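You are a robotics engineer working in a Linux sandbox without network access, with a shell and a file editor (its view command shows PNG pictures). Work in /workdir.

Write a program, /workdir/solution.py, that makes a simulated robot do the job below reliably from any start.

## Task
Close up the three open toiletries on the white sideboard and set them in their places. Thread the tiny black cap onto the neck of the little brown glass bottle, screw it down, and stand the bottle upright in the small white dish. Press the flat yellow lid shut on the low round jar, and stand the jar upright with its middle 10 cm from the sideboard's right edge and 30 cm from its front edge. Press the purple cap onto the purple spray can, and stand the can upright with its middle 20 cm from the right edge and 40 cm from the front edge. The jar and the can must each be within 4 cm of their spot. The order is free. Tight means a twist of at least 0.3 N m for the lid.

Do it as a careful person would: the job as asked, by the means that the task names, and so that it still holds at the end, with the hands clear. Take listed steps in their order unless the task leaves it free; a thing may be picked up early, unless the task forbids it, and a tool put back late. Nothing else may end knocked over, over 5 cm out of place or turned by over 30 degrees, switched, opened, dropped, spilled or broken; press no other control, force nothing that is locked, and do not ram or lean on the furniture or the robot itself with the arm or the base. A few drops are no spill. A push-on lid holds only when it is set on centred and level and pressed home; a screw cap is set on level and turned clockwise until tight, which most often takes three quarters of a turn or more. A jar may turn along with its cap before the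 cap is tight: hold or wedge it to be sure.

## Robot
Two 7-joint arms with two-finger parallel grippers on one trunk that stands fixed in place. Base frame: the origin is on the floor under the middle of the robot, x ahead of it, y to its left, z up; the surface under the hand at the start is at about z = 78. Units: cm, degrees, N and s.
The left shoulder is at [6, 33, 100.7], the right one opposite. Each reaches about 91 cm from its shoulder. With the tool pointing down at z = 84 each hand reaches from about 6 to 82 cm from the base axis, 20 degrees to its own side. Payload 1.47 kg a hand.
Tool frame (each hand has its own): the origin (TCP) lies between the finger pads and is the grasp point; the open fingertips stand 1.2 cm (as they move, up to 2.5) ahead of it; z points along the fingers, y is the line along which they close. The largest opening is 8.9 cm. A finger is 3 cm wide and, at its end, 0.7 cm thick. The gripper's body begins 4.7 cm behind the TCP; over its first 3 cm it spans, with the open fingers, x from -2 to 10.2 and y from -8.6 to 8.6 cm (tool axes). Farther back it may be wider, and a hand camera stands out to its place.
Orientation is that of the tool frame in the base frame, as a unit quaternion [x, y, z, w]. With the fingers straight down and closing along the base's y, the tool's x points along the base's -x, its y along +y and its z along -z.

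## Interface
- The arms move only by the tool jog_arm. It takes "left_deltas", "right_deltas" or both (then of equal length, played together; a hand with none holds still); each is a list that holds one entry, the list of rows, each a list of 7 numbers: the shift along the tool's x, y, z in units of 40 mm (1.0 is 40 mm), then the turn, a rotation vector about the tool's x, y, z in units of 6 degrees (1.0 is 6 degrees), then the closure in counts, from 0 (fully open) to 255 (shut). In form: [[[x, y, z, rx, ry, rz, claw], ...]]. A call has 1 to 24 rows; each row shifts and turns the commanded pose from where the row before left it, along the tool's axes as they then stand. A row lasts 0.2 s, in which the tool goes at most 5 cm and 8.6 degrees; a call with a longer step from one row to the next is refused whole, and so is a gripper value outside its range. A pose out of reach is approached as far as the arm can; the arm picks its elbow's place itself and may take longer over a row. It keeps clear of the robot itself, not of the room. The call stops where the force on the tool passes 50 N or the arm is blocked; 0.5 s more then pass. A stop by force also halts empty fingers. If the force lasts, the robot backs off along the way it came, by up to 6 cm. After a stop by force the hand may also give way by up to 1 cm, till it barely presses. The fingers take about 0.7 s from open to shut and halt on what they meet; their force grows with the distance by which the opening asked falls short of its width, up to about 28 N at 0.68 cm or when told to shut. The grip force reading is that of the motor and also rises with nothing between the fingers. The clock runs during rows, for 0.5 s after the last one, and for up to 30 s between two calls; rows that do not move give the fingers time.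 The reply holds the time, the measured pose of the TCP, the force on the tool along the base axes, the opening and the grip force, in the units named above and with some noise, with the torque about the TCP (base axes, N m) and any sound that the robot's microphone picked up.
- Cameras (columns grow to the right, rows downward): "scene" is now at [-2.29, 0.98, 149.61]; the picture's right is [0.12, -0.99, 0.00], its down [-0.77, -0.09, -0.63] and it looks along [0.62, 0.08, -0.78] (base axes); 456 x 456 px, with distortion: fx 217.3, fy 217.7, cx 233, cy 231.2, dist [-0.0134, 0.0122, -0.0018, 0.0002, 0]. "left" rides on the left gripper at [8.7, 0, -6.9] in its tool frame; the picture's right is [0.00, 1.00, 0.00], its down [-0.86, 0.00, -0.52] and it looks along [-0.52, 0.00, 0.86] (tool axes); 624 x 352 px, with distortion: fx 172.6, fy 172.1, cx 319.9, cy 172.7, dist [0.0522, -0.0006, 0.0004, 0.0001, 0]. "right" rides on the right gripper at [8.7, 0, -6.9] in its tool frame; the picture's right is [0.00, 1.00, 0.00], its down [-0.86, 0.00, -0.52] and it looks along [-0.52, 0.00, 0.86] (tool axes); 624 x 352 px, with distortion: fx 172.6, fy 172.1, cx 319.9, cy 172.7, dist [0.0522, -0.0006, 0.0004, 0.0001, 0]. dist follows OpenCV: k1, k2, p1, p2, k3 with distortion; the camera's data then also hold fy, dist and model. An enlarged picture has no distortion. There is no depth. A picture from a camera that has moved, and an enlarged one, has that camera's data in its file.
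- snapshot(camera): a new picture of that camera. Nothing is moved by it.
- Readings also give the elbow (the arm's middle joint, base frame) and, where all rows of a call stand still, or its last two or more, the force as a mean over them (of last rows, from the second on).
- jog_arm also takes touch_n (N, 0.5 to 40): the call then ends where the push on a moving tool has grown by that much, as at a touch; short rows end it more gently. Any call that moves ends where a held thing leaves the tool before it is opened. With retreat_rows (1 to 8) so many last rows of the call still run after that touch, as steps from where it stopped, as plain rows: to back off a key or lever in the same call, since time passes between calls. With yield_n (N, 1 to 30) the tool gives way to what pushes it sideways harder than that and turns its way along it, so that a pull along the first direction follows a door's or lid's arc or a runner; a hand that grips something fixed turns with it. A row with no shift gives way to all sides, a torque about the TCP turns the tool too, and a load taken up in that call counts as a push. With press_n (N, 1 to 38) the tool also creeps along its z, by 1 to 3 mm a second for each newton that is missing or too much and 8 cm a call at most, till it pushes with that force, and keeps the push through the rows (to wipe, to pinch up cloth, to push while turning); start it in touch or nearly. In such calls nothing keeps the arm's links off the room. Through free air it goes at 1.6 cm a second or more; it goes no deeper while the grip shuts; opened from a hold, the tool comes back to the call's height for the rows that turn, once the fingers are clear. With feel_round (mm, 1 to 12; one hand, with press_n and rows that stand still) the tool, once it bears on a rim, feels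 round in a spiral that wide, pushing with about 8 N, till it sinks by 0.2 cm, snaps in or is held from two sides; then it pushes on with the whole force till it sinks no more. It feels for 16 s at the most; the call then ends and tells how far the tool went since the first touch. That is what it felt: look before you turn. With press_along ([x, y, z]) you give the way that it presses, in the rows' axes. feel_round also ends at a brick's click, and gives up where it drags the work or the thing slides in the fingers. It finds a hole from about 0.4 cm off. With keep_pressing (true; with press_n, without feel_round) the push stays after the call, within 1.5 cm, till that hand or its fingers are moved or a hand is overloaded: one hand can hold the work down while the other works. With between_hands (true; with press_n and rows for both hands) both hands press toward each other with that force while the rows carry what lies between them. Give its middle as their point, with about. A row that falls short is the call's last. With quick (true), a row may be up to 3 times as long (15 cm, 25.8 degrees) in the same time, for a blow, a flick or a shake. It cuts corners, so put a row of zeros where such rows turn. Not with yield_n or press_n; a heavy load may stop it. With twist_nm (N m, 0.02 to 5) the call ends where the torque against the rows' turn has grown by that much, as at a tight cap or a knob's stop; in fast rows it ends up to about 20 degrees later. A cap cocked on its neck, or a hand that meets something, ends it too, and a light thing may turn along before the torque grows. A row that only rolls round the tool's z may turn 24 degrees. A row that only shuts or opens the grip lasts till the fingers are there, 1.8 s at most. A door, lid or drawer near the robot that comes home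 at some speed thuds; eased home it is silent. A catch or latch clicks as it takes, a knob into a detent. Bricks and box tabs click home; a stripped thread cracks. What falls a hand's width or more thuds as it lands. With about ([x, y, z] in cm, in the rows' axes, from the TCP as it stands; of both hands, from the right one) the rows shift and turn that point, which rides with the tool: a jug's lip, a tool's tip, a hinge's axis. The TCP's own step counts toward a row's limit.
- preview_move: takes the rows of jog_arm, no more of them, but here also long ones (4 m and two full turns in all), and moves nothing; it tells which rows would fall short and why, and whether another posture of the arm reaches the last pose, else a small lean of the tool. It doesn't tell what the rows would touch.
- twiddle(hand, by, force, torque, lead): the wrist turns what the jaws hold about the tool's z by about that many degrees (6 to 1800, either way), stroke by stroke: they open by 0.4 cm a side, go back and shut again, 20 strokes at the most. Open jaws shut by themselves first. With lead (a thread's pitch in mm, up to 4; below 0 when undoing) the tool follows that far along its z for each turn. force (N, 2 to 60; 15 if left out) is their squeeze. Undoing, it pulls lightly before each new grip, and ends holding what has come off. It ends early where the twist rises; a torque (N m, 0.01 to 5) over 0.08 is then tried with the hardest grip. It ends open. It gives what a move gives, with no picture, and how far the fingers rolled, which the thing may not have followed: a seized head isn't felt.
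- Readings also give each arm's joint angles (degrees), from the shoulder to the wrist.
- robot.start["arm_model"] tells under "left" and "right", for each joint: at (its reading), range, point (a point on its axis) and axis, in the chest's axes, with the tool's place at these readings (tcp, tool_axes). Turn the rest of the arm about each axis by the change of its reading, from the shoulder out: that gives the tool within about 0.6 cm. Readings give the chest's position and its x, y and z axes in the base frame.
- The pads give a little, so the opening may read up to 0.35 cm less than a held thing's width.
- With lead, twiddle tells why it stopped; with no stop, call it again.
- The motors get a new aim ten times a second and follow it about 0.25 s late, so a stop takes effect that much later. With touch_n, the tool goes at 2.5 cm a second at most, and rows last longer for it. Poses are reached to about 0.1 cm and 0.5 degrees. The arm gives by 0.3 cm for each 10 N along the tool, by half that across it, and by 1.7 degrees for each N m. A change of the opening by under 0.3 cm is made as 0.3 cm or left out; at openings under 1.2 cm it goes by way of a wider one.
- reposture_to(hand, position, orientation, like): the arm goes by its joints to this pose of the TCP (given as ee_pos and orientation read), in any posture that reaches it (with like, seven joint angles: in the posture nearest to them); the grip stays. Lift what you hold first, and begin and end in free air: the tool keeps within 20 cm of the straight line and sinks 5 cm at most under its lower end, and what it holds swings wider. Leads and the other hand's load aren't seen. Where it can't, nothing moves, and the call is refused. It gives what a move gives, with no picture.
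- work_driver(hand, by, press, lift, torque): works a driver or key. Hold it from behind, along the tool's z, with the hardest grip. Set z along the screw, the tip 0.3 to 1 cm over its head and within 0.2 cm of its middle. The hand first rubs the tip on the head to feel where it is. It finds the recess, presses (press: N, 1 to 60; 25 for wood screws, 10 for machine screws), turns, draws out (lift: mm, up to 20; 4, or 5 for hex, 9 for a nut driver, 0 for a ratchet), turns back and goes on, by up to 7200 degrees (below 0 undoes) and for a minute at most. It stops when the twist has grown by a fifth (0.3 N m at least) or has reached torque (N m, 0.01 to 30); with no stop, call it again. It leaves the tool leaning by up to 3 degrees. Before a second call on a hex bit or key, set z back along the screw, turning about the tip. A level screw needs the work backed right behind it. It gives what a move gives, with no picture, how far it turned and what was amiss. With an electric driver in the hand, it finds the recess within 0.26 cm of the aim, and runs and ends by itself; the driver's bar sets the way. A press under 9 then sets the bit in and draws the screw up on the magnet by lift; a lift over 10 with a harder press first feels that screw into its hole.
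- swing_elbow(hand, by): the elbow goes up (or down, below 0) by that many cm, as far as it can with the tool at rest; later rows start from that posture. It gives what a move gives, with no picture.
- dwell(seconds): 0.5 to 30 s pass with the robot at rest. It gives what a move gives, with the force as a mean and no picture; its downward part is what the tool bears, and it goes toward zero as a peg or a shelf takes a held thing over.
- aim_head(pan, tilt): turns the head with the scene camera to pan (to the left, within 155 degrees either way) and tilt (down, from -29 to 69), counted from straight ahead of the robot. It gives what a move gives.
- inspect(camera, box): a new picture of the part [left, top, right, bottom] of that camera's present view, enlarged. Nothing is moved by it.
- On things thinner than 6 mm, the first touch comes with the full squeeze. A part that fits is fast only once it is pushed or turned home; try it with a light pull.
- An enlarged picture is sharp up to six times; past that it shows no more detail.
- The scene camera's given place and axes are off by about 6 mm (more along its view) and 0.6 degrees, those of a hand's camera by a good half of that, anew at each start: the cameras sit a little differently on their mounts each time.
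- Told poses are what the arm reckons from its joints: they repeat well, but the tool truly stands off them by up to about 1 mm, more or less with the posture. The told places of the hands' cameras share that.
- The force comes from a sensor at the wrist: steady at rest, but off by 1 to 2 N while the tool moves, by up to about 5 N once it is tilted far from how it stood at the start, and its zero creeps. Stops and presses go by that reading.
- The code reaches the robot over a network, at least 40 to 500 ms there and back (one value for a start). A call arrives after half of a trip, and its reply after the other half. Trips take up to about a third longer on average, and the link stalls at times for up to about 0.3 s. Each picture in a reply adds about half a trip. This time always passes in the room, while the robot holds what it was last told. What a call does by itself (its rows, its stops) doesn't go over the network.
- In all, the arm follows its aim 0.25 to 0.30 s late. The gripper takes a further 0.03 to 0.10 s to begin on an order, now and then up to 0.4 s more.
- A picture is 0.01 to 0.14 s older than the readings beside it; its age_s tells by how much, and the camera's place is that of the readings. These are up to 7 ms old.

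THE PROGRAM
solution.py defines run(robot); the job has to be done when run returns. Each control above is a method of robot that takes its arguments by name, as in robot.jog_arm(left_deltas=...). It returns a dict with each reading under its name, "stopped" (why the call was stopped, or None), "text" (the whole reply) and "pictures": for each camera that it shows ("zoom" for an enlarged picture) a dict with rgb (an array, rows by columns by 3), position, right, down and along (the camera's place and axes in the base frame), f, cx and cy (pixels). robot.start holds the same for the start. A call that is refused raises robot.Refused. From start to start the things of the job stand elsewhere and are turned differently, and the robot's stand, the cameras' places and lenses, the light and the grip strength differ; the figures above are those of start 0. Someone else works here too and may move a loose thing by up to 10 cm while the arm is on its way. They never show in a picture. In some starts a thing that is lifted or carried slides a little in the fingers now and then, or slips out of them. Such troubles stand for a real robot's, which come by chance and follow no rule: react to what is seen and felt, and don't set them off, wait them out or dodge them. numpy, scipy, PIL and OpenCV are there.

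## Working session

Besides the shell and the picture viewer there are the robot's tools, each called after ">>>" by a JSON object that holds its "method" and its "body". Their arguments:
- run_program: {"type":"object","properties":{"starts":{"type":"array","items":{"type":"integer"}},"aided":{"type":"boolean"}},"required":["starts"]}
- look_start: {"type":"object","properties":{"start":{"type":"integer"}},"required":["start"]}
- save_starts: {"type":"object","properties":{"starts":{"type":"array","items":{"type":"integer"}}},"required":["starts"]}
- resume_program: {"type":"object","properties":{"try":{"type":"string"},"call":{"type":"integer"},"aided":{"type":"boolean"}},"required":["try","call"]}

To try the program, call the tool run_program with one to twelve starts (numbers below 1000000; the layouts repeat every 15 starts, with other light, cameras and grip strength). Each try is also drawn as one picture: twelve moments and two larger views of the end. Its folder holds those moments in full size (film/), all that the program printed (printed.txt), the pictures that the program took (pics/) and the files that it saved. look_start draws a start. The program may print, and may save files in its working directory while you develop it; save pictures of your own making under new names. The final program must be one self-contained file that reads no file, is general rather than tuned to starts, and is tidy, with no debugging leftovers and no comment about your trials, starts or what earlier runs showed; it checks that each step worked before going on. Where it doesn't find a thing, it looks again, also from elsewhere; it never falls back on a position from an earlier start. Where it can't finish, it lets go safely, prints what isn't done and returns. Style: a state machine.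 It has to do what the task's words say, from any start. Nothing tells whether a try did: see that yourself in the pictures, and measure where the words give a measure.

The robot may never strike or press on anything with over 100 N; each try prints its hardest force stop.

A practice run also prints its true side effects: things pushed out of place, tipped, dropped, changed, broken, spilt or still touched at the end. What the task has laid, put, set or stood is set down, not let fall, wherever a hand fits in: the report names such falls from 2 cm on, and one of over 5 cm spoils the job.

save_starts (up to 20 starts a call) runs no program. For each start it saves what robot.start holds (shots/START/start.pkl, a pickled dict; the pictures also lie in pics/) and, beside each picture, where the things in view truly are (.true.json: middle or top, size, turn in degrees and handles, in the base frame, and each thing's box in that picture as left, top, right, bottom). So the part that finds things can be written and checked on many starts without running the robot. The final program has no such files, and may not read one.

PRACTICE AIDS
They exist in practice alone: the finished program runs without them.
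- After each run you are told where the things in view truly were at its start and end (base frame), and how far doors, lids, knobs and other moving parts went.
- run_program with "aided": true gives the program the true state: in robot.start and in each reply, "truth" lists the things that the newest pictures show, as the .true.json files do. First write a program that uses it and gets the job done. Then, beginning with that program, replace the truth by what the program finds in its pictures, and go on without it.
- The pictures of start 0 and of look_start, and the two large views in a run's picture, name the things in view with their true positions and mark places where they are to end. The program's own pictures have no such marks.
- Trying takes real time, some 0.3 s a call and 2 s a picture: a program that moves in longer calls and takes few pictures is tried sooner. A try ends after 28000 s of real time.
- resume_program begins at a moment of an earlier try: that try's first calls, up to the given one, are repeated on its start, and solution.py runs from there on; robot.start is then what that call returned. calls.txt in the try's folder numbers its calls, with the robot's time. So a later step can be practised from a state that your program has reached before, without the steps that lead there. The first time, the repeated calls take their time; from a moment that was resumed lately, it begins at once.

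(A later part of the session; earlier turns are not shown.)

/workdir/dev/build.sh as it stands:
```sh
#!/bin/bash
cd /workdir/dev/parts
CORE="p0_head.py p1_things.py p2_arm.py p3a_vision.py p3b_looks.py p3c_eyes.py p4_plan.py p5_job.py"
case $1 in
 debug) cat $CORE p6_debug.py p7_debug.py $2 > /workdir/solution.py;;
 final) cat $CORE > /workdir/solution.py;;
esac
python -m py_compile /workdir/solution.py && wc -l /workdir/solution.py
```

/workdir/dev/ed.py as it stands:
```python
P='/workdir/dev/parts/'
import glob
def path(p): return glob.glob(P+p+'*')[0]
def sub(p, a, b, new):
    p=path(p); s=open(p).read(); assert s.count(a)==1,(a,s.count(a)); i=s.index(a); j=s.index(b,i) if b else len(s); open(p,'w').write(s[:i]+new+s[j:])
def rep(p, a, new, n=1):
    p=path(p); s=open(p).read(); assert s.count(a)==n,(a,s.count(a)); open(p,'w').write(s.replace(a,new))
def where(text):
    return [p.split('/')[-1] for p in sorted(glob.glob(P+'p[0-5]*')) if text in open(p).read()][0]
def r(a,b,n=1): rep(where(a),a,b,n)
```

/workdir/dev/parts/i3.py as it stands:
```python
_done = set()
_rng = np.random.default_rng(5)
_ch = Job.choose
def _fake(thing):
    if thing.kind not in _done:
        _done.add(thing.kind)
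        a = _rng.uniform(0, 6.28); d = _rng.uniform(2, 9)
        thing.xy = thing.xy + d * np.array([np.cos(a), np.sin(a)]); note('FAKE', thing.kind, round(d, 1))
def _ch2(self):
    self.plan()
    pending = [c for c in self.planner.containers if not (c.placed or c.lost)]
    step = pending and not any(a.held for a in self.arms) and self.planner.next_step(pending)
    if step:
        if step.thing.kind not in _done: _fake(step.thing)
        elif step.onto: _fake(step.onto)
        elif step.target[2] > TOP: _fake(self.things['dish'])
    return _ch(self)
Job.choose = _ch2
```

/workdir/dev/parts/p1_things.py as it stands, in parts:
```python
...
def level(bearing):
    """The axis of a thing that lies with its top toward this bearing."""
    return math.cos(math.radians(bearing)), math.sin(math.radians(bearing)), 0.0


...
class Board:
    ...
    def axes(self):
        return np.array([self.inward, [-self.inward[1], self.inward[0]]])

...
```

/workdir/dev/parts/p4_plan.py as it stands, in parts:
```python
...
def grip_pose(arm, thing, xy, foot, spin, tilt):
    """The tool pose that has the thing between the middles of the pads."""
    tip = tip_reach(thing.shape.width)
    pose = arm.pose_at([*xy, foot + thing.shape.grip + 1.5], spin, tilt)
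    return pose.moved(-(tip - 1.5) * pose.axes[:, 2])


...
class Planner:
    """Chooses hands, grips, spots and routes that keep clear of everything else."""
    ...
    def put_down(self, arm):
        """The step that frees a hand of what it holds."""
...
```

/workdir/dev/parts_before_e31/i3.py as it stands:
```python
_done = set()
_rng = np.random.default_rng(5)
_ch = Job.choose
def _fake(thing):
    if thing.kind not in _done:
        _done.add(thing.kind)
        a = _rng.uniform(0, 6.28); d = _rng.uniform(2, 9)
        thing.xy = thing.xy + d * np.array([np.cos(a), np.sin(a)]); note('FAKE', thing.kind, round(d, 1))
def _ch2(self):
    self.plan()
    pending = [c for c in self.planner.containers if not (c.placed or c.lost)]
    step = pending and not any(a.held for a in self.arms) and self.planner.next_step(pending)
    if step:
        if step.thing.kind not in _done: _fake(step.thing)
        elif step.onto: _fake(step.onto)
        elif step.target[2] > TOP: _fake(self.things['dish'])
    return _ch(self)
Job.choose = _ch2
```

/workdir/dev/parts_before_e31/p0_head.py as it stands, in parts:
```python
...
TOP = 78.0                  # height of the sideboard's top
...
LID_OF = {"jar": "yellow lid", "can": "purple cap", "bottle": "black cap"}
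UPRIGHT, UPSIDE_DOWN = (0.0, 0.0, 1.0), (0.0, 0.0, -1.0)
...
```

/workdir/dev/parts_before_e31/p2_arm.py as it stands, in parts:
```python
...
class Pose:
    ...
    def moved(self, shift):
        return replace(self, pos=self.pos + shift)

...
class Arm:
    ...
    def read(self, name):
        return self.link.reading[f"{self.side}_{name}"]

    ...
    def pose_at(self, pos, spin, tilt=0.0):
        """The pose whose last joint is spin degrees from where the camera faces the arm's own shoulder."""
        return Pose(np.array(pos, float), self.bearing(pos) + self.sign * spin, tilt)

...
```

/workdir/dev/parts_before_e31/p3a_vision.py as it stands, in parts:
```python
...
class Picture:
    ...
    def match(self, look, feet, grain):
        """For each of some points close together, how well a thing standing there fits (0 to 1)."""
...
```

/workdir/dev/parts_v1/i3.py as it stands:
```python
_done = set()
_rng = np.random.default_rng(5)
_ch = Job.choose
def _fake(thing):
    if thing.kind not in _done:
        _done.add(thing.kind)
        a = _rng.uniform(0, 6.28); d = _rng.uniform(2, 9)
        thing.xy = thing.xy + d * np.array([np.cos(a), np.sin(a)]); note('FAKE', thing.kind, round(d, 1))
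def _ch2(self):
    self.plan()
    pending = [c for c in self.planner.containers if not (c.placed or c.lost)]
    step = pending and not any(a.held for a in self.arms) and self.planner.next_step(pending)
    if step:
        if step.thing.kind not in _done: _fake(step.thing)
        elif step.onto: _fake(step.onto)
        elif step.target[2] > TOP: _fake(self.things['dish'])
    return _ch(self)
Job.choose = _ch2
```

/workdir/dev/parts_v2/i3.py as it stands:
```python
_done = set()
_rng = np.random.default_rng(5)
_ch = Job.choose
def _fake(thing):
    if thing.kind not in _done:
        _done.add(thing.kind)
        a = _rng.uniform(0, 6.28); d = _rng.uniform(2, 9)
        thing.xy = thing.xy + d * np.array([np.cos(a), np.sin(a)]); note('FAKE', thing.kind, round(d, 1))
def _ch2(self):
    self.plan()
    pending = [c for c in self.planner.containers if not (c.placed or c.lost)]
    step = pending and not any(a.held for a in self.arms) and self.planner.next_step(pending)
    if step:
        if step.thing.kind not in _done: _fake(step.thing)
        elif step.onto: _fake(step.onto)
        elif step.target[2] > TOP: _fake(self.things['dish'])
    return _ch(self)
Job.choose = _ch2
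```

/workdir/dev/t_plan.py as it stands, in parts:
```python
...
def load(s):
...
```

```bash
cd /workdir; grep -n "^@ \(STATE\|TROUBLE\|FAKE\|glance\|sight.*jar\|search.*jar\|pose\|watch\)" runs/058_start7/log.txt | cut -c1-170 | sed -n '/FAKE jar/,$p' | head -50
```

```text
547:@ FAKE jar 9.0
548:@ STATE choose 380.8 
549:@ STATE approach 380.8 ('yellow lid', 'right', 0.0, [65.5, -11.3, 82.3], 'h 26.43', 'turned 0')
569:@ STATE rehearse 390.6 ('yellow lid', 'right', 0.0, [65.5, -11.3, 82.3], 'h -0.45', 'turned 0')
573:@ STATE take 390.6 ('yellow lid', 'right', 0.0, [65.5, -11.3, 82.3], 'h -0.45', 'turned 0')
580:@ STATE carry 394.9 ('yellow lid', 'right', 0.0, [65.5, -11.3, 82.3], 'h -4.29', 'turned 0')
585:@ watch yellow lid 0.0
593:@ watch yellow lid 0.0
601:@ watch yellow lid 0.0
602:@ STATE set_lid_on 404.4 ('yellow lid', 'right', 0.0, [65.5, -11.3, 82.3], 'h 2.51', 'turned 0')
604:@ sight right jar 2.0 fit 0.09 [ 66.88 -12.51] LOST [8.53 2.69]
605:@ TROUBLE the jar is not where it was expected
606:@ STATE recover 404.4 
610:@ STATE survey 405.9 
619:@ search head jar 35 fit 0.62 [ 56.96 -14.02]  [-0.04 -0.02]
620:@ STATE choose 409.9 
621:@ STATE carry 409.9 ('yellow lid', 'right', 0.0, [43.6, -13.8, 78.0], 'h 30.77', 'turned 0')
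626:@ watch yellow lid 0.0
634:@ watch yellow lid 0.0
639:@ watch yellow lid 0.0
640:@ STATE set_down 430.8 ('yellow lid', 'right', 0.0, [43.6, -13.8, 78.0], 'h 2.98', 'turned 0')
652:@ STATE survey 436.7 
660:@ search head jar 1 fit 0.62 [ 56.96 -14.02]  [-0.04 -0.02]
663:@ STATE choose 440.6 
664:@ STATE examine 440.6 ('yellow lid', 'right', 0.0, [43.6, -13.8, 78.0], 'h 30.77', 'turned 0')
687:@ pose jar fit 0.62 [0. 0. 1.] [-0.04 -0.02]  true 0 -150.0
688:@ STATE choose 462.5 
689:@ STATE examine 462.5 
720:@ pose yellow lid fit 0.62 [0. 0. 1.] [-0.01 -0.02]  true 0 -157.0
721:@ STATE choose 494.1 
722:@ STATE approach 494.1 ('yellow lid', 'right', 0.0, [57.0, -14.0, 82.3], 'h 15.82', 'turned 0')
742:@ STATE rehearse 502.8 ('yellow lid', 'right', 0.0, [57.0, -14.0, 82.3], 'h -0.48', 'turned 0')
746:@ STATE take 502.8 ('yellow lid', 'right', 0.0, [57.0, -14.0, 82.3], 'h -0.48', 'turned 0')
753:@ STATE carry 507.0 ('yellow lid', 'right', 0.0, [57.0, -14.0, 82.3], 'h -4.31', 'turned 0')
758:@ watch yellow lid 0.0
766:@ watch yellow lid 0.0
774:@ watch yellow lid 0.0
775:@ STATE set_lid_on 515.6 ('yellow lid', 'right', 0.0, [57.0, -14.0, 82.3], 'h 2.56', 'turned 0')
777:@ sight right jar 2.0 fit 0.70 [ 56.81 -13.87]  [-0.06  0.06]
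779:@ sight right jar 0.6 fit 0.72 [ 56.94 -13.94]  [-0.07  0.04]
796:@ STATE press_lid 523.4 ('yellow lid', 'right', 0.0, [57.0, -14.0, 82.3], 'h 0.56', 'turned 0')
803:@ STATE pull_lid 532.4 ('yellow lid', 'right', 0.0, [57.0, -14.0, 82.3], 'h 0.38', 'turned 0')
811:@ TROUBLE the yellow lid did not go home
812:@ STATE recover 535.7 
816:@ STATE survey 536.6 
823:@ search head jar 1 fit 0.62 [ 56.93 -13.96]  [-0.07 -0.06]
826:@ STATE choose 540.3 
827:@ STATE carry 540.3 ('yellow lid', 'right', 0.0, [43.6, -13.8, 78.0], 'h 30.59', 'turned 0')
832:@ watch yellow lid 0.0
840:@ watch yellow lid 0.0
```

```bash
cd /workdir; sed -n '722,812p' runs/058_start7/log.txt | grep -v "joints allow" | cut -c1-250 | sed -e "s/'joint angles.*//" | sed -n '8,70p'
```

```text
#243 jog_arm {'right_deltas': '5 rows sum [0.01, -0.01, 16.19, 0.0, 0.0, 0.0] claw 0'}
    {'stopped': None, 'time_s': 500.7, 'ee_pos': [43.57, -13.79, 83.89], 'wrist_force': [1.0, 0.1, 0.7], 'ft_torque': [-0.02, 0.15, 0.01], 'opening': 8.89, 'grip_force': 0.1, 
#244 inspect {'camera': 'right', 'box': [253, 121, 384, 231]}
@ sight right yellow lid 0.9 fit 0.65 [ 43.6  -13.82]  [-0.03 -0.05]
#245 jog_arm {'right_deltas': '1 rows sum [-0.01, 0.04, 0.0, 0.0, 0.0, 0.0] claw 0'}
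    {'stopped': None, 'time_s': 501.9, 'ee_pos': [43.56, -13.82, 83.87], 'wrist_force': [1.1, 0.4, 0.4], 'ft_torque': [-0.07, 0.18, 0.0], 'opening': 8.89, 'grip_force': 0.0, 
#246 jog_arm {'right_deltas': '1 rows sum [0.03, 0.02, 0.06, 0.11, -0.03, 0.2] claw 0'}
    {'stopped': None, 'time_s': 502.8, 'ee_pos': [43.54, -13.84, 83.78], 'wrist_force': [1.1, 0.4, 0.7], 'ft_torque': [-0.07, 0.18, 0.0], 'opening': 8.89, 'grip_force': 0.1, 
@ STATE rehearse 502.8 ('yellow lid', 'right', 0.0, [57.0, -14.0, 82.3], 'h -0.48', 'turned 0')
#247 preview_move {'right_deltas': '18 rows sum [10.65, -8.25, -4.3, 0.0, 0.0, 6.6] claw 0'}
    {'stopped': None}
    every row is in reach
@ STATE take 502.8 ('yellow lid', 'right', 0.0, [57.0, -14.0, 82.3], 'h -0.48', 'turned 0')
#248 jog_arm {'right_deltas': '8 rows sum [0.0, 0.0, 3.85, 0.0, 0.0, 0.0] claw 0', 'touch_n': 5}
    {'stopped': None, 'time_s': 505.2, 'ee_pos': [43.47, -13.88, 79.95], 'wrist_force': [0.6, 0.1, 0.6], 'ft_torque': [-0.02, 0.09, 0.0], 'opening': 8.89, 'grip_force': 0.1, 
#249 jog_arm {'right_deltas': '1 rows sum [0.0, 0.0, 0.0, 0.0, 0.0, 0.0] claw 255'}
    {'stopped': None, 'time_s': 507.0, 'ee_pos': [43.51, -13.87, 79.95], 'wrist_force': [0.9, 0.5, 0.6], 'mean force': [0.8, 0.39, 0.63], 'ft_torque': [-0.09, 0.15, 0.0], 'opening': 7.08, 'grip_force': 28.5, 
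@ STATE carry 507.0 ('yellow lid', 'right', 0.0, [57.0, -14.0, 82.3], 'h -4.31', 'turned 0')
#250 jog_arm {'right_deltas': '4 rows sum [0.0, 0.0, -2.99, 0.0, 0.0, 0.0] claw 255'}
    {'stopped': None, 'time_s': 508.4, 'ee_pos': [43.5, -13.92, 82.97], 'wrist_force': [0.9, 0.3, 0.4], 'ft_torque': [-0.06, 0.14, -0.01], 'opening': 7.08, 'grip_force': 28.1, 
#251 inspect {'camera': 'right', 'box': [245, 141, 392, 266]}
@ watch yellow lid 0.0
#252 jog_arm {'right_deltas': '3 rows sum [1.08, -1.51, 0.0, 0.0, 0.0, 3.3] claw 255'}
    {'stopped': None, 'time_s': 510.1, 'ee_pos': [45.24, -13.24, 82.94], 'wrist_force': [0.9, 0.2, 0.6], 'ft_torque': [-0.05, 0.13, 0.0], 'opening': 7.08, 'grip_force': 27.7, 
#253 jog_arm {'right_deltas': '3 rows sum [0.99, -1.57, 0.0, 0.0, 0.0, 3.3] claw 255'}
    {'stopped': None, 'time_s': 511.3, 'ee_pos': [47.01, -12.61, 82.97], 'wrist_force': [0.7, 0.5, 0.6], 'ft_torque': [-0.09, 0.11, 0.0], 'opening': 7.08, 'grip_force': 28.1, 
#254 inspect {'camera': 'right', 'box': [246, 140, 392, 266]}
@ watch yellow lid 0.0
#255 jog_arm {'right_deltas': '5 rows sum [0.0, 0.0, -3.9, 0.0, 0.0, 0.0] claw 255'}
    {'stopped': None, 'time_s': 513.3, 'ee_pos': [47.01, -12.61, 86.86], 'wrist_force': [0.7, 0.4, 0.2], 'ft_torque': [-0.07, 0.11, 0.0], 'opening': 7.08, 'grip_force': 27.8, 
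#256 jog_arm {'right_deltas': '8 rows sum [3.01, -5.19, 0.0, 0.0, 0.0, 0.0] claw 255'}
    {'stopped': None, 'time_s': 515.6, 'ee_pos': [52.72, -10.58, 86.82], 'wrist_force': [0.5, 0.6, 0.5], 'ft_torque': [-0.11, 0.09, 0.0], 'opening': 7.08, 'grip_force': 27.8, 
#257 inspect {'camera': 'right', 'box': [246, 140, 392, 266]}
@ watch yellow lid 0.0
@ STATE set_lid_on 515.6 ('yellow lid', 'right', 0.0, [57.0, -14.0, 82.3], 'h 2.56', 'turned 0')
#258 inspect {'camera': 'right', 'box': [193, 0, 443, 211]}
@ sight right jar 2.0 fit 0.70 [ 56.81 -13.87]  [-0.06  0.06]
#259 inspect {'camera': 'right', 'box': [246, 40, 389, 185]}
@ sight right jar 0.6 fit 0.72 [ 56.94 -13.94]  [-0.07  0.04]
#260 jog_arm {'right_deltas': '3 rows sum [5.44, -0.03, 0.0, 0.0, 0.0, 0.0] claw 255'}
    {'stopped': None, 'time_s': 517.9, 'ee_pos': [56.85, -14.01, 86.84], 'wrist_force': [0.9, 0.3, 1.0], 'ft_torque': [-0.06, 0.13, 0.0], 'opening': 7.08, 'grip_force': 27.7, 
#261 jog_arm {'right_deltas': '1 rows sum [0.0, 0.0, 1.2, 0.0, 0.0, 0.0] claw 255'}
    {'stopped': None, 'time_s': 518.8, 'ee_pos': [56.84, -14.02, 85.67], 'wrist_force': [1.1, 0.4, 0.5], 'ft_torque': [-0.07, 0.17, 0.0], 'opening': 7.08, 'grip_force': 27.8, 
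#262 jog_arm {'right_deltas': '1 rows sum [-0.02, -0.1, 0.02, -0.28, 0.22, -0.05] claw 255'}
    {'stopped': None, 'time_s': 519.6, 'ee_pos': [56.94, -13.89, 85.61], 'wrist_force': [1.0, 0.2, 0.5], 'ft_torque': [-0.04, 0.15, 0.0], 'opening': 7.08, 'grip_force': 27.8, 
#263 jog_arm {'right_deltas': '5 rows sum [0.0, 0.0, 0.0, 0.0, 0.0, 0.0] claw 255'}
    {'stopped': None, 'time_s': 521.3, 'ee_pos': [56.93, -13.9, 85.61], 'wrist_force': [1.0, 0.2, 0.6], 'mean force': [1.02, 0.25, 0.57], 'ft_torque': [-0.04, 0.15, 0.0], 'opening': 7.08, 'grip_force': 27.5, 
@ load -0.57
#264 jog_arm {'right_deltas': '15 rows sum [0.0, 0.0, 2.2, 0.0, 0.0, 0.0] claw 255', 'touch_n': 3}
    {'stopped': "stopped in row 7 (right hand): the force on the tool changed by as much as was asked; the commanded pose now lies on the row's line, as far along as the tool got", 'time_s': 523.4, 'ee_pos': [56.97, -13.89, 84.81], 'wrist_force': [1.
@ STATE press_lid 523.4 ('yellow lid', 'right', 0.0, [57.0, -14.0, 82.3], 'h 0.56', 'turned 0')
#265 jog_arm {'right_deltas': '24 rows sum [-0.0, -0.0, 1.4, 0.22, 0.0, 0.0] claw 255', 'touch_n': 15}
    {'stopped': "stopped in row 17 (right hand): the force on the tool changed by as much as was asked; the commanded pose now lies on the row's line, as far along as the tool got", 'time_s': 527.5, 'ee_pos': [57.06, -13.87, 84.81], 'wrist_force': [0
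#266 jog_arm {'right_deltas': '24 rows sum [-0.0, -0.0, 1.4, 0.22, 0.0, 0.0] claw 255', 'touch_n': 19}
    {'stopped': "stopped in row 21 (right hand): the force on the tool changed by as much as was asked; the commanded pose now lies on the row's line, as far along as the tool got", 'time_s': 532.4, 'ee_pos': [56.91, -13.86, 84.63], 'wrist_force': [0
@ STATE pull_lid 532.4 ('yellow lid', 'right', 0.0, [57.0, -14.0, 82.3], 'h 0.38', 'turned 0')
#267 jog_arm {'right_deltas': '5 rows sum [0.03, 0.06, -1.22, 0.07, -0.15, -0.3] claw 255'}
    {'stopped': None, 'time_s': 534.1, 'ee_pos': [56.92, -13.93, 85.92], 'wrist_force': [0.9, 0.4, 0.4], 'ft_torque': [-0.07, 0.12, -0.01], 'opening': 7.08, 'grip_force': 28.3, 
#268 jog_arm {'right_deltas': '5 rows sum [0.0, 0.0, 0.0, 0.0, 0.0, 0.0] claw 255'}
    {'stopped': None, 'time_s': 535.7, 'ee_pos': [56.91, -13.93, 85.91], 'wrist_force': [1.0, 0.3, 0.3], 'mean force': [0.87, 0.3, 0.31], 'ft_torque': [-0.05, 0.14, 0.0], 'opening': 7.08, 'grip_force': 28.3, 
@ load -0.31
@ TROUBLE the yellow lid did not go home
@ STATE recover 535.7 
```

```bash
cd /workdir; grep -h "STATE press_lid.*yellow" runs/0[345]*/log.txt | sed -e "s/.*'h \([-0-9.]*\)'.*/\1/" | sort -n | tr '\n' ' '; echo; grep -l "yellow lid did not go home" runs/*/printed.txt
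```

```text
0.12 0.12 0.12 0.14 0.14 0.15 0.15 0.15 0.15 0.15 0.15 0.15 0.16 0.16 0.16 0.16 0.16 0.16 0.16 0.17 0.17 0.17 0.17 0.17 0.17 0.18 0.18 0.18 0.18 0.18 0.19 0.19 0.19 0.19 0.21 0.53 0.55 0.55 0.55 0.56 0.56 0.57 0.57 0.57 0.58 0.58 0.58 0.58 0.58 0.59 0.59 0.59 0.59 0.59 0.60 0.60 0.61 0.61 0.62 0.62 0.63 
runs/030_start6/printed.txt
runs/030_start9/printed.txt
runs/057_start10/printed.txt
runs/058_start7/printed.txt
```

```bash
cd /workdir; python - <<'EOF'
import glob,re,numpy as np
n=0
for run in sorted(glob.glob('runs/0[2-5]*')):
    try: L=[l for l in open(run+'/log.txt') if l.startswith('@')]
    except OSError: continue
    if any('FAKE' in l or 'TOPPLE' in l or 'LETFALL' in l for l in L): continue
    n+=1; last={}; moved=set()
    for l in L:
        m=re.match(r"@ STATE take [\d.]+ \('([a-z ]+)'",l)
        if m: last.pop(m[1],None); last.pop(m[1].replace('closed ',''),None); moved.add(m[1])
        m=re.match(r'@ search head ([a-z ]+) \d+ fit ([\d.]+) \[(.*?)\] (LOST)?',l)
        if m and not m[4]:
            xy=np.array([float(x) for x in m[3].split()])
            if m[1] in last and np.linalg.norm(xy-last[m[1]])>2.6: print(run,m[1],last[m[1]],xy)
            last[m[1]]=xy
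print(n)
EOF
```

```text
runs/043_start7129 dish [84.46 10.93] [80.84 10.19]
53
```

```bash
cd /workdir/dev; cat t_plan.py
```

```text
import sys,time,json,pickle
sys.path.insert(0,'/workdir'); from solution import *
class Rb: pass
def load(s):
    r=Rb(); r.start=pickle.load(open(f'/workdir/shots/{s}/start.pkl','rb')); T={}
    for c in ['scene','right','left']:
        for t in json.load(open(f'/workdir/shots/{s}/pics/000_{c}.true.json'))['things']:
            if 'size' not in t: continue
            n=t['name']; n={2.4:'black cap',4.8:'purple cap',7.2:'yellow lid'}[t['size'][0]] if n=='lid' else n.split()[-1]
            T[n]=t
    link=Link(r); arms=[Arm(link,'left'),Arm(link,'right')]
    things={n:Thing(n,np.array(T[n]['centre'][:2]),lost=False) for n in SEARCH_ORDER}
    corner=things['yellow lid'].xy-[11.2,20]
    clutter=np.array([[corner[0]+a,corner[1]+b,3,82.8] for a in np.arange(27,49,3) for b in (64,78.6)])
    return arms,things,Board(corner,np.array([1.,0])),clutter
def play(arms,things,board,clutter):
    out=[]; t0=time.time()
    for i in range(16):
        P=Planner(arms,things,board,clutter); pend=[c for c in P.containers if not c.placed]
        if not pend: break
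        st=P.next_step(pend)
        if not st: out.append('STUCK '+str({c.name:c.xy.round().tolist() for c in pend})); break
        t=st.thing; out.append(f"{t.name.split()[0][:3]}{'+' if st.onto else ''}{st.arm.side[0].upper()}{st.take.tilt:.0f}".replace('L0','L').replace('R0','R'))
        if st.onto: st.onto.closed=st.onto.fast=True; continue
        if not t.upright:
            out[-1]+='turn' if st.turn_to is not None else 'fetch'
            st.arm.held_way=np.array(t.axis)@st.take.axes*[1,0,1]; st.arm.pose=replace(st.put,tilt=st.put.tilt if st.turn_to is None else st.turn_to); t.axis=st.arm.held_axis()
        t.xy=st.target[:2]
        if t.name not in LID_OF or not t.fast or np.linalg.norm(P.place_of(t)-st.target)>2: out[-1]+=f">{t.xy[0]:.0f},{t.xy[1]:.0f}"
    return '%.0fs '%(time.time()-t0)+' '.join(out)
if __name__=='__main__':
    for s in range(15): print(s,play(*load(s)),flush=True)
```

```bash
cd /workdir; grep -n "search head dish\|glance\|STATE calibrate\|sight.*dish" runs/043_start7129/log.txt | cut -c1-150; cat runs/043_start7129/printed.txt; grep -n "search head" runs/043_start7129/log.txt | head -16
```

```text
25:@ search head dish 35 fit 0.55 [84.46 10.93]  [3.76 0.93]
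27:@ STATE calibrate 17.3 
174:@ search head dish 35 fit 0.61 [80.84 10.19]  [0.14 0.19]
266:@ search head dish 1 fit 0.60 [80.76 10.19]  [0.14 0.19]
328:@ search head dish 1 fit 0.60 [80.76 10.19]  [0.14 0.19]
413:@ search head dish 1 fit 0.60 [80.84 10.19]  [0.14 0.19]
471:@ search head dish 1 fit 0.60 [80.76 10.19]  [0.14 0.19]
532:@ search head dish 1 fit 0.60 [80.76 10.19]  [0.14 0.19]
744:@ search head dish 1 fit 0.60 [80.84 10.19]  [0.14 0.19]
785:@ glance left fit 0.49 [80.84 10.19] [0.14 0.19]
792:@ glance left fit 0.32 [80.84 10.19] [0.14 0.19]
815:@ search head dish 1 fit 0.60 [80.76 10.19]  [0.14 0.19]
All three are closed and stand in their places.
20:@ search head yellow lid 35 fit 0.58 [37.97 -9.79]  [1.97 0.21]
21:@ search head purple cap 35 fit 0.62 [38.   21.04]  [2.   1.04]
22:@ search head can 35 fit 0.50 [50.94 14.56]  [2.74 1.06]
23:@ search head bottle 35 fit 0.50 [30.65  3.86]  [1.75 0.56]
24:@ search head jar 35 fit 0.66 [50.87 -7.57]  [2.67 0.33]
25:@ search head dish 35 fit 0.55 [84.46 10.93]  [3.76 0.93]
26:@ search head black cap 35 fit 0.74 [39.05  5.63]  [2.05 0.63]
169:@ search head yellow lid 35 fit 0.62 [35.98 -9.96]  [-0.02  0.04]
170:@ search head purple cap 35 fit 0.61 [36.1  20.49]  [0.1  0.49]
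171:@ search head can 35 fit 0.48 [48.74 13.99]  [0.54 0.49]
172:@ search head bottle 35 fit 0.54 [28.82  3.54]  [-0.08  0.24]
173:@ search head jar 35 fit 0.65 [48.5  -7.83]  [0.3  0.07]
174:@ search head dish 35 fit 0.61 [80.84 10.19]  [0.14 0.19]
175:@ search head black cap 35 fit 0.73 [37.07  5.26]  [0.07 0.26]
262:@ search head yellow lid 1 fit 0.62 [35.98 -9.96]  [-0.02  0.04]
263:@ search head closed can 1 fit 0.53 [48.47 14.  ]  [-0.05  0.17]
```

```bash
cd /workdir/dev; cat > t_down.py <<'EOF'
import sys
from t_plan import *
k=float(sys.argv[1]); bad=0; n=0
for s in range(0,15,int(sys.argv[2])):
    arms,things,board,clutter=load(s)
    for arm in arms:
        for name,tilts in (('bottle',(0,-15,-25,-35,-45,-55,-62)),('can',(0,-25,-35,-45)),('jar',(0,-15,-25)),('yellow lid',(0,)),('black cap',(0,)),('purple cap',(0,))):
            t=things[name]
            for tilt in tilts:
                t.closed=name in LID_OF
                g=grip_pose(arm,t,t.xy,TOP,180,tilt); arm.held=t; arm.held_at=(t.base-g.pos)@g.axes
                rest=arm.pose_at(arm.shoulder+[27.0,6.0*arm.sign,10.0],180.0,tilt); arm.pose=rest.moved(k*arm.WRIST_BACK*rest.axes[:,2]*[1,1,0])
                t0=time.time(); n+=1
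                try: st=Planner(arms,things,board,clutter).put_down(arm)
                except Trouble: bad+=1; print(s,arm.side,name,tilt,'FAIL',flush=True)
                if time.time()-t0>3: print(s,arm.side,name,tilt,'slow %.0f'%(time.time()-t0),flush=True)
                t.closed=False; arm.held=None
print(bad,n)
EOF
(timeout 550 python t_down.py 1.0 15 > /tmp/d1.txt 2>&1 &); timeout 550 python t_down.py 1.5 2 > /tmp/d2.txt 2>&1; sleep 5; cat /tmp/d1.txt | tr '\n' ';'; echo; cat /tmp/d2.txt | tr '\n' ';'
```

```text
0 left bottle -35 FAIL;0 left bottle -35 slow 9;0 left bottle -45 FAIL;0 left bottle -45 slow 8;0 left bottle -55 FAIL;0 left bottle -55 slow 8;
0 272;
```

```bash
cd /workdir/dev; cat > e32.py <<'EOF'
from ed import *
r('''        rest = self.pose_at(self.shoulder + [27.0, 6.0 * self.sign, 10.0], 180.0, self.held_tilt if self.held else 0.0)
        rest = rest.moved(self.WRIST_BACK * rest.axes[:, 2] * [1, 1, 0])
''', '''        tilt = self.held_tilt if self.held else 0.0         # a leant hand needs the arm less folded
        rest = self.pose_at(self.shoulder + [27.0 + 0.6 * max(-tilt, 0.0), 6.0 * self.sign, 10.0], 180.0, tilt)
''')
EOF
python e32.py; ./build.sh debug i3.py; python - <<'EOF'
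s=open('t_down.py').read()
s=s.replace("rest=arm.pose_at(arm.shoulder+[27.0,6.0*arm.sign,10.0],180.0,tilt); arm.pose=rest.moved(k*arm.WRIST_BACK*rest.axes[:,2]*[1,1,0])","arm.pose=arm.pose_at(arm.shoulder+[27.0+0.6*max(-tilt,0),6.0*arm.sign,10.0],180.0,tilt)")
s=s.replace("t.closed=name in LID_OF","t.closed=name in LID_OF; t.axis=level(0) if tilt>0 or k else UPRIGHT").replace("(0,-25,-35,-45)","(0,-25,-35,-45,25)").replace("-55,-62)","-55,-62,-65,25)").replace("('black cap',(0,)),('purple cap',(0,))","('black cap',(0,25,-65)),('purple cap',(0,25,-65))").replace("t.closed=False;","t.closed=False; t.axis=UPRIGHT;")
open('t_down.py','w').write(s)
EOF
timeout 400 python t_down.py 0 2 | tr '\n' ';'
```

```text
1866 /workdir/solution.py
0 384;
```

>>> {"method": "run_program", "body": {"starts": [12,0,13], "aided": true}}

```text
start 12: the program ran to its end; ended at 859 s after 466 calls; force stops 0; side effects: none; picture: runs/059_start12/film.png
truly, at the start (base frame, cm): oil dropper bottle middle [29.7, 1.4, 82.0], turned -19.0 degrees; trinket dish middle [84.3, 20.9, 79.2], turned -145.0 degrees; body butter jar middle [47.5, -12.6, 80.5], turned -135.0 degrees; white sideboard top top [58.0, 45.0, 78.0], turned -90.0 degrees; hair spray can middle [39.3, -1.2, 85.7], turned 42.0 degrees; lid middle [36.0, -10.0, 78.5], turned -90.0 degrees; lid middle [37.0, 5.0, 78.9], turned -90.0 degrees; lid middle [36.0, 20.0, 80.1], turned -90.0 degrees
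truly, at the end (base frame, cm): oil dropper bottle middle [84.7, 21.1, 82.8], turned 51.0 degrees; trinket dish middle [84.3, 20.9, 79.2], turned -145.0 degrees; body butter jar middle [54.2, -20.2, 80.5], turned -146.0 degrees; white sideboard top top [58.0, 45.0, 78.0], turned -90.0 degrees; hair spray can middle [64.3, -10.3, 85.7], turned 20.0 degrees; lid middle [54.2, -20.2, 82.8], turned -112.0 degrees; tail comb middle [29.5, -57.0, 75.9], turned -82.0 degrees
truly, parts that move: sideboard top drawer slides from 0 (shut) to 400 (open) mm: 0 at the start, 0 to 0 on the way, 0 at the end; sideboard right door turns from 0 (shut) to 88 (open) degrees: 0 at the start, 0 to 0 on the way, 0 at the end
APPROACH: the purple cap is not where it was expected
APPROACH: the jar is not where it was expected
APPROACH: the bottle is not where it was expected
APPROACH: the bottle is not where it was expected
CARRY: the dish has been moved
All three are closed and stand in their places.

start 0: the program ran to its end; ended at 1020 s after 509 calls; force stops 0; side effects: body butter/cap on the floor; picture: runs/059_start0/film.png
truly, at the start (base frame, cm): oil dropper bottle middle [59.1, 6.8, 82.0], turned 58.0 degrees; trinket dish middle [89.4, 16.0, 79.2], turned -151.0 degrees; body butter jar middle [59.4, -11.3, 80.5], turned 25.0 degrees; white sideboard top top [68.0, 45.0, 78.0], turned -90.0 degrees; hair spray can middle [46.3, 27.9, 85.7], turned 94.0 degrees; lid middle [46.0, -10.0, 78.5], turned -90.0 degrees; lid middle [47.0, 5.0, 78.9], turned -90.0 degrees; lid middle [46.0, 20.0, 80.1], turned -90.0 degrees
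truly, at the end (base frame, cm): oil dropper bottle middle [89.6, 16.1, 82.8], turned -11.0 degrees; trinket dish middle [89.4, 16.0, 79.2], turned -151.0 degrees; body butter jar middle [59.4, -11.2, 80.5], turned 24.0 degrees; white sideboard top top [68.0, 45.0, 78.0], turned -90.0 degrees; hair spray can middle [74.9, -9.7, 85.7], turned 44.0 degrees; tail comb middle [39.5, -57.0, 75.9], turned -82.0 degrees
truly, parts that move: sideboard right door turns from 0 (shut) to 88 (open) degrees: 0 at the start, 0 to 0 on the way, 0 at the end; sideboard top drawer slides from 0 (shut) to 400 (open) mm: 0 at the start, 0 to 0 on the way, 0 at the end
APPROACH: the yellow lid is not where it was expected
PULL_LID: the yellow lid did not go home
CARRY: the yellow lid left the fingers
APPROACH: the can is not where it was expected
APPROACH: the black cap is not where it was expected
APPROACH: the bottle is not where it was expected
CARRY: the dish has been moved
Not done: the yellow lid is not fast on the jar.
Not done: the jar is not in its place.

start 13: the program ran to its end; ended at 846 s after 458 calls; force stops 0; side effects: none; picture: runs/059_start13/film.png
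truly, at the start (base frame, cm): oil dropper bottle middle [59.0, -2.7, 82.0], turned -79.0 degrees; trinket dish middle [74.7, 8.9, 79.2], turned 140.0 degrees; body butter jar middle [56.0, -13.3, 80.5], turned -47.0 degrees; white sideboard top top [63.0, 40.0, 78.0], turned -90.0 degrees; hair spray can middle [62.5, 21.6, 85.7], turned 88.0 degrees; lid middle [41.0, 15.0, 80.1], turned -90.0 degrees; lid middle [42.0, 0.0, 78.9], turned -90.0 degrees; lid middle [41.0, -15.0, 78.5], turned -90.0 degrees
truly, at the end (base frame, cm): oil dropper bottle middle [74.5, 8.9, 82.8], turned -4.0 degrees; trinket dish middle [74.7, 8.9, 79.2], turned 140.0 degrees; body butter jar middle [59.6, -25.0, 80.5], turned 0.0 degrees; white sideboard top top [63.0, 40.0, 78.0], turned -90.0 degrees; hair spray can middle [69.7, -15.1, 85.7], turned 15.0 degrees; lid middle [59.6, -25.0, 82.8], turned -4.0 degrees; tail comb middle [34.5, -62.0, 75.9], turned -82.0 degrees
truly, parts that move: sideboard right door turns from 0 (shut) to 88 (open) degrees: 0 at the start, 0 to 0 on the way, 0 at the end; sideboard top drawer slides from 0 (shut) to 400 (open) mm: 0 at the start, 0 to 0 on the way, 0 at the end
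APPROACH: the purple cap is not where it was expected
APPROACH: the can is not where it was expected
APPROACH: the black cap is not where it was expected
APPROACH: the bottle is not where it was expected
CARRY: the dish has been moved
All three are closed and stand in their places.
```

```bash
cd /workdir; n=$(grep -n "TROUBLE the yellow lid did not" runs/059_start0/log.txt | head -1 | cut -d: -f1); sed -n "$((n-100)),$((n+32))p" runs/059_start0/log.txt | grep -v "joints allow" | sed -e "s/'joint angles.*//" -e "s/the force on the tool changed by.*tool got//" | cut -c1-220 | sed -n '8,200p'
```

```text
@ pose yellow lid fit 0.62 [0. 0. 1.] [0.13 0.06]  true 0 -90.0
@ STATE choose 235.0 
@ STATE approach 235.0 ('yellow lid', 'right', 0.0, [59.5, -11.2, 82.3], 'h 15.73', 'turned 0')
#103 jog_arm {'right_deltas': '1 rows sum [0.0, 0.0, 0.0, 0.0, 0.0, 0.0] claw 0'}
    {'stopped': None, 'time_s': 236.5, 'ee_pos': [42.94, -21.62, 100.0], 'wrist_force': [0.3, -0.1, 0.2], 'mean force': [0.14, -0.23, 0.23], 'ft_torque': [0.02, 0.05, 0.0], 'opening': 8.87, 'grip_force': 0.2, 
#104 jog_arm {'right_deltas': '13 rows sum [-4.96, -9.98, 0.0, 0.0, 0.0, -75.0] claw 0'}
    {'stopped': None, 'time_s': 239.8, 'ee_pos': [45.99, -9.91, 100.02], 'wrist_force': [0.4, -0.3, 0.3], 'ft_torque': [0.05, 0.06, 0.01], 'opening': 8.87, 'grip_force': 0.0, 
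#105 inspect {'camera': 'right', 'box': [258, 55, 379, 176]}
@ sight right yellow lid 3.0 fit 0.66 [45.93 -9.91]  [0.05 0.03]
#106 jog_arm {'right_deltas': '5 rows sum [-0.05, 0.06, 16.19, 0.0, 0.0, 0.0] claw 0'}
    {'stopped': None, 'time_s': 242.0, 'ee_pos': [45.9, -9.98, 83.78], 'wrist_force': [0.2, -0.4, 0.0], 'ft_torque': [0.07, 0.04, 0.02], 'opening': 8.87, 'grip_force': 0.0, 
#107 inspect {'camera': 'right', 'box': [252, 118, 385, 230]}
@ sight right yellow lid 0.9 fit 0.67 [45.99 -9.91]  [0.07 0.05]
#108 jog_arm {'right_deltas': '1 rows sum [0.01, -0.02, 0.0, 0.0, 0.0, 0.0] claw 0'}
    {'stopped': None, 'time_s': 243.2, 'ee_pos': [45.91, -9.95, 83.83], 'wrist_force': [0.2, -0.2, -0.1], 'ft_torque': [0.04, 0.04, 0.0], 'opening': 8.87, 'grip_force': 0.0, 
#109 jog_arm {'right_deltas': '1 rows sum [0.14, -0.07, 0.02, -0.08, 0.14, 0.32] claw 0'}
    {'stopped': None, 'time_s': 244.1, 'ee_pos': [46.03, -9.96, 83.84], 'wrist_force': [0.3, -0.3, 0.3], 'ft_torque': [0.06, 0.05, 0.0], 'opening': 8.87, 'grip_force': 0.0, 
@ STATE rehearse 244.1 ('yellow lid', 'right', 0.0, [59.5, -11.2, 82.3], 'h -0.42', 'turned 0')
#110 preview_move {'right_deltas': '18 rows sum [11.57, -7.03, -4.3, 0.0, 0.0, 7.73] claw 0'}
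    {'stopped': None}
    every row is in reach
@ STATE take 244.1 ('yellow lid', 'right', 0.0, [59.5, -11.2, 82.3], 'h -0.42', 'turned 0')
#111 jog_arm {'right_deltas': '8 rows sum [0.0, 0.0, 3.85, 0.0, 0.0, 0.0] claw 0', 'touch_n': 5}
    {'stopped': None, 'time_s': 246.6, 'ee_pos': [46.06, -10.03, 79.97], 'wrist_force': [0.1, -0.4, 0.3], 'ft_torque': [0.07, 0.02, 0.01], 'opening': 8.87, 'grip_force': 0.1, 
#112 jog_arm {'right_deltas': '1 rows sum [0.0, 0.0, 0.0, 0.0, 0.0, 0.0] claw 255'}
    {'stopped': None, 'time_s': 248.4, 'ee_pos': [46.06, -10.03, 79.99], 'wrist_force': [-0.1, -0.3, 0.4], 'mean force': [0.03, -0.19, 0.32], 'ft_torque': [0.06, -0.01, 0.01], 'opening': 7.12, 'grip_force': 27.5, 
@ STATE carry 248.4 ('yellow lid', 'right', 0.0, [59.5, -11.2, 82.3], 'h -4.27', 'turned 0')
#113 jog_arm {'right_deltas': '4 rows sum [0.0, 0.0, -3.03, 0.0, 0.0, 0.0] claw 255'}
    {'stopped': None, 'time_s': 249.9, 'ee_pos': [46.1, -10.04, 83.05], 'wrist_force': [0.6, -0.1, -0.3], 'ft_torque': [0.03, 0.1, 0.0], 'opening': 7.12, 'grip_force': 27.7, 
#114 inspect {'camera': 'right', 'box': [246, 140, 392, 265]}
@ watch yellow lid 0.0
#115 jog_arm {'right_deltas': '3 rows sum [1.19, -1.16, 0.0, 0.0, 0.0, 3.86] claw 255'}
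    {'stopped': None, 'time_s': 251.6, 'ee_pos': [47.69, -9.61, 83.01], 'wrist_force': [0.1, -0.1, 0.1], 'ft_torque': [0.03, 0.03, 0.0], 'opening': 7.12, 'grip_force': 27.6, 
#116 jog_arm {'right_deltas': '3 rows sum [1.1, -1.24, 0.0, 0.0, 0.0, 3.86] claw 255'}
    {'stopped': None, 'time_s': 252.8, 'ee_pos': [49.32, -9.28, 83.04], 'wrist_force': [0.1, -0.1, 0.4], 'ft_torque': [0.03, 0.02, 0.0], 'opening': 7.12, 'grip_force': 27.5, 
#117 inspect {'camera': 'right', 'box': [246, 139, 392, 265]}
@ watch yellow lid 0.0
#118 jog_arm {'right_deltas': '5 rows sum [0.0, 0.0, -3.9, 0.0, 0.0, 0.0] claw 255'}
    {'stopped': None, 'time_s': 254.9, 'ee_pos': [49.31, -9.26, 86.87], 'wrist_force': [0.1, -0.2, -0.5], 'ft_torque': [0.04, 0.03, 0.0], 'opening': 7.12, 'grip_force': 27.3, 
#119 jog_arm {'right_deltas': '8 rows sum [3.79, -4.65, 0.0, 0.0, 0.0, 0.0] claw 255'}
    {'stopped': None, 'time_s': 257.2, 'ee_pos': [55.11, -7.87, 86.87], 'wrist_force': [-0.1, 0.1, 0.1], 'ft_torque': [-0.01, 0.0, 0.01], 'opening': 7.12, 'grip_force': 27.8, 
#120 inspect {'camera': 'right', 'box': [246, 139, 392, 265]}
@ watch yellow lid 0.0
@ STATE set_lid_on 257.2 ('yellow lid', 'right', 0.0, [59.5, -11.2, 82.3], 'h 2.61', 'turned 0')
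#121 inspect {'camera': 'right', 'box': [193, 0, 444, 209]}
@ sight right jar 2.0 fit 0.70 [ 59.47 -11.23]  [0.07 0.06]
#122 inspect {'camera': 'right', 'box': [246, 34, 391, 182]}
@ sight right jar 0.6 fit 0.69 [ 59.47 -11.24]  [0.05 0.07]
#123 jog_arm {'right_deltas': '3 rows sum [5.49, 0.01, 0.0, 0.0, 0.0, 0.0] claw 255'}
    {'stopped': None, 'time_s': 259.6, 'ee_pos': [59.51, -11.2, 86.93], 'wrist_force': [0.5, 0.2, 0.3], 'ft_torque': [-0.01, 0.08, -0.02], 'opening': 7.12, 'grip_force': 27.8, 
#124 jog_arm {'right_deltas': '1 rows sum [0.0, 0.0, 1.2, 0.0, 0.0, 0.0] claw 255'}
    {'stopped': None, 'time_s': 260.5, 'ee_pos': [59.51, -11.31, 85.78], 'wrist_force': [0.5, -0.6, -0.2], 'ft_torque': [0.09, 0.09, 0.0], 'opening': 7.12, 'grip_force': 27.3, 
#125 jog_arm {'right_deltas': '1 rows sum [-0.07, -0.03, 0.09, 0.04, 0.11, 0.04] claw 255'}
    {'stopped': None, 'time_s': 261.4, 'ee_pos': [59.46, -11.19, 85.58], 'wrist_force': [0.3, -0.5, 0.2], 'ft_torque': [0.08, 0.05, 0.01], 'opening': 7.12, 'grip_force': 27.9, 
#126 jog_arm {'right_deltas': '5 rows sum [0.0, 0.0, 0.0, 0.0, 0.0, 0.0] claw 255'}
    {'stopped': None, 'time_s': 263.1, 'ee_pos': [59.46, -11.2, 85.59], 'wrist_force': [0.4, -0.3, 0.2], 'mean force': [0.44, -0.4, 0.22], 'ft_torque': [0.05, 0.07, 0.01], 'opening': 7.12, 'grip_force': 28.2, 
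@ load -0.22
#127 jog_arm {'right_deltas': '15 rows sum [0.0, 0.0, 2.2, 0.0, 0.0, 0.0] claw 255', 'touch_n': 3}
    {'stopped': "stopped in row 7 (right hand): ", 'time_s': 265.2, 'ee_pos': [59.5, -11.19, 84.85], 'wrist_force': [0.2, -0.6, 0.3], 'ft_torque': [0.07, 0.01, 0.01], 'opening': 7.12, 'grip_force': 27.6, 
@ STATE press_lid 265.2 ('yellow lid', 'right', 0.0, [59.5, -11.2, 82.3], 'h 0.56', 'turned 0')
#128 jog_arm {'right_deltas': '24 rows sum [0.0, -0.0, 1.4, 0.04, -0.0, -0.0] claw 255', 'touch_n': 15}
    {'stopped': "stopped in row 17 (right hand): ", 'time_s': 269.2, 'ee_pos': [59.51, -11.14, 84.85], 'wrist_force': [0.0, -0.3, 0.7], 'ft_torque': [0.02, 0.03, 0.0], 'opening': 7.12, 'grip_force': 27.7, 
#129 jog_arm {'right_deltas': '24 rows sum [0.0, -0.0, 1.4, 0.15, 0.0, -0.0] claw 255', 'touch_n': 19}
    {'stopped': "stopped in row 21 (right hand): ", 'time_s': 274.1, 'ee_pos': [59.53, -11.2, 84.83], 'wrist_force': [0.3, -0.8, 0.9], 'ft_torque': [-0.01, -0.03, 0.0], 'opening': 7.12, 'grip_force': 27.6, 
@ STATE pull_lid 274.1 ('yellow lid', 'right', 0.0, [59.5, -11.2, 82.3], 'h 0.54', 'turned 0')
#130 jog_arm {'right_deltas': '5 rows sum [-0.02, 0.07, -1.06, -0.0, -0.36, -0.33] claw 255'}
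    {'stopped': None, 'time_s': 275.8, 'ee_pos': [59.35, -11.24, 85.8], 'wrist_force': [0.2, -0.3, 0.1], 'ft_torque': [0.06, 0.04, 0.01], 'opening': 7.12, 'grip_force': 27.6, 
#131 jog_arm {'right_deltas': '5 rows sum [0.0, 0.0, 0.0, 0.0, 0.0, 0.0] claw 255'}
    {'stopped': None, 'time_s': 277.5, 'ee_pos': [59.36, -11.23, 85.8], 'wrist_force': [0.1, -0.4, 0.0], 'mean force': [0.21, -0.27, 0.02], 'ft_torque': [0.07, 0.02, 0.01], 'opening': 7.12, 'grip_force': 27.6, 
@ load -0.02
@ TROUBLE the yellow lid did not go home
@ STATE recover 277.5 
#132 jog_arm {'right_deltas': '1 rows sum [0.0, 0.0, 0.0, 0.0, 0.0, 0.0] claw 255'}
    {'stopped': None, 'time_s': 278.4, 'ee_pos': [59.36, -11.23, 85.8], 'wrist_force': [0.2, -0.3, 0.2], 'mean force': [0.19, -0.29, 0.05], 'ft_torque': [0.06, 0.04, 0.01], 'opening': 7.12, 'grip_force': 27.7, 
@ STATE survey 278.4 
#133 jog_arm {'right_deltas': '15 rows sum [-5.72, 37.72, -24.81, 0.0, 0.0, -25.32] claw 255'}
    {'stopped': None, 'time_s': 282.3, 'ee_pos': [33.1, -39.22, 110.5], 'wrist_force': [0.5, -0.3, 0.2], 'ft_torque': [0.05, 0.08, 0.0], 'opening': 7.12, 'grip_force': 28.2, 
#134 inspect {'camera': 'scene', 'box': [112, 158, 354, 288]}
@ search head purple cap 1 fit 0.60 [46.1  19.84]  [ 0.1  -0.16]
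@ search head can 1 fit 0.50 [46.4  27.71]  [ 0.1  -0.19]
@ search head bottle 1 fit 0.51 [58.99  6.67]  [-0.11 -0.13]
@ search head jar 1 fit 0.63 [ 59.45 -11.15]  [ 0.05 -0.03]
@ search head dish 1 fit 0.64 [89.19 15.92]  [-0.29 -0.16]
@ search head black cap 1 fit 0.73 [47.07  4.91]  [ 0.07 -0.09]
@ STATE choose 282.3 
@ STATE carry 282.3 ('yellow lid', 'right', 0.0, [46.7, -8.9, 78.0], 'h 30.54', 'turned 0')
#135 jog_arm {'right_deltas': '14 rows sum [0.0, 0.0, 10.7, 0.0, 0.0, 0.0] claw 255'}
    {'stopped': None, 'time_s': 286.4, 'ee_pos': [33.06, -39.16, 99.92], 'wrist_force': [0.3, -0.2, 0.1], 'ft_torque': [0.04, 0.05, 0.01], 'opening': 7.12, 'grip_force': 28.0, 
#136 inspect {'camera': 'right', 'box': [245, 139, 393, 265]}
@ watch yellow lid 0.0
#137 jog_arm {'right_deltas': '21 rows sum [10.17, -12.05, 0.0, 0.0, 0.0, -59.08] claw 255'}
    {'stopped': None, 'time_s': 291.6, 'ee_pos': [39.89, -24.07, 99.93], 'wrist_force': [0.1, -0.1, 0.2], 'ft_torque': [0.03, 0.01, 0.01], 'opening': 7.12, 'grip_force': 27.9, 
#138 jog_arm {'right_deltas': '21 rows sum [15.57, 2.54, 0.0, 0.0, 0.0, -59.08] claw 255'}
    {'stopped': 'stopped in row 19 (right hand): the held thing left the tool; the commanded pose is now the measured one', 'time_s': 296.0, 'ee_pos': [45.9, -10.81, 100.06], 'wrist_force': [0.2, -0.5, -0.1], 'ft_torque'
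@ TROUBLE the yellow lid left the fingers
@ STATE recover 296.0 
#139 jog_arm {'right_deltas': '1 rows sum [0.0, 0.0, 0.0, 0.0, 0.0, 0.0] claw 170'}
    {'stopped': None, 'time_s': 297.3, 'ee_pos': [45.89, -10.82, 100.05], 'wrist_force': [0.1, -0.2, -0.1], 'mean force': [0.08, -0.24, -0.02], 'ft_torque': [0.04, 0.02, 0.0], 'opening': 2.99, 'grip_force': 0.0, 
```

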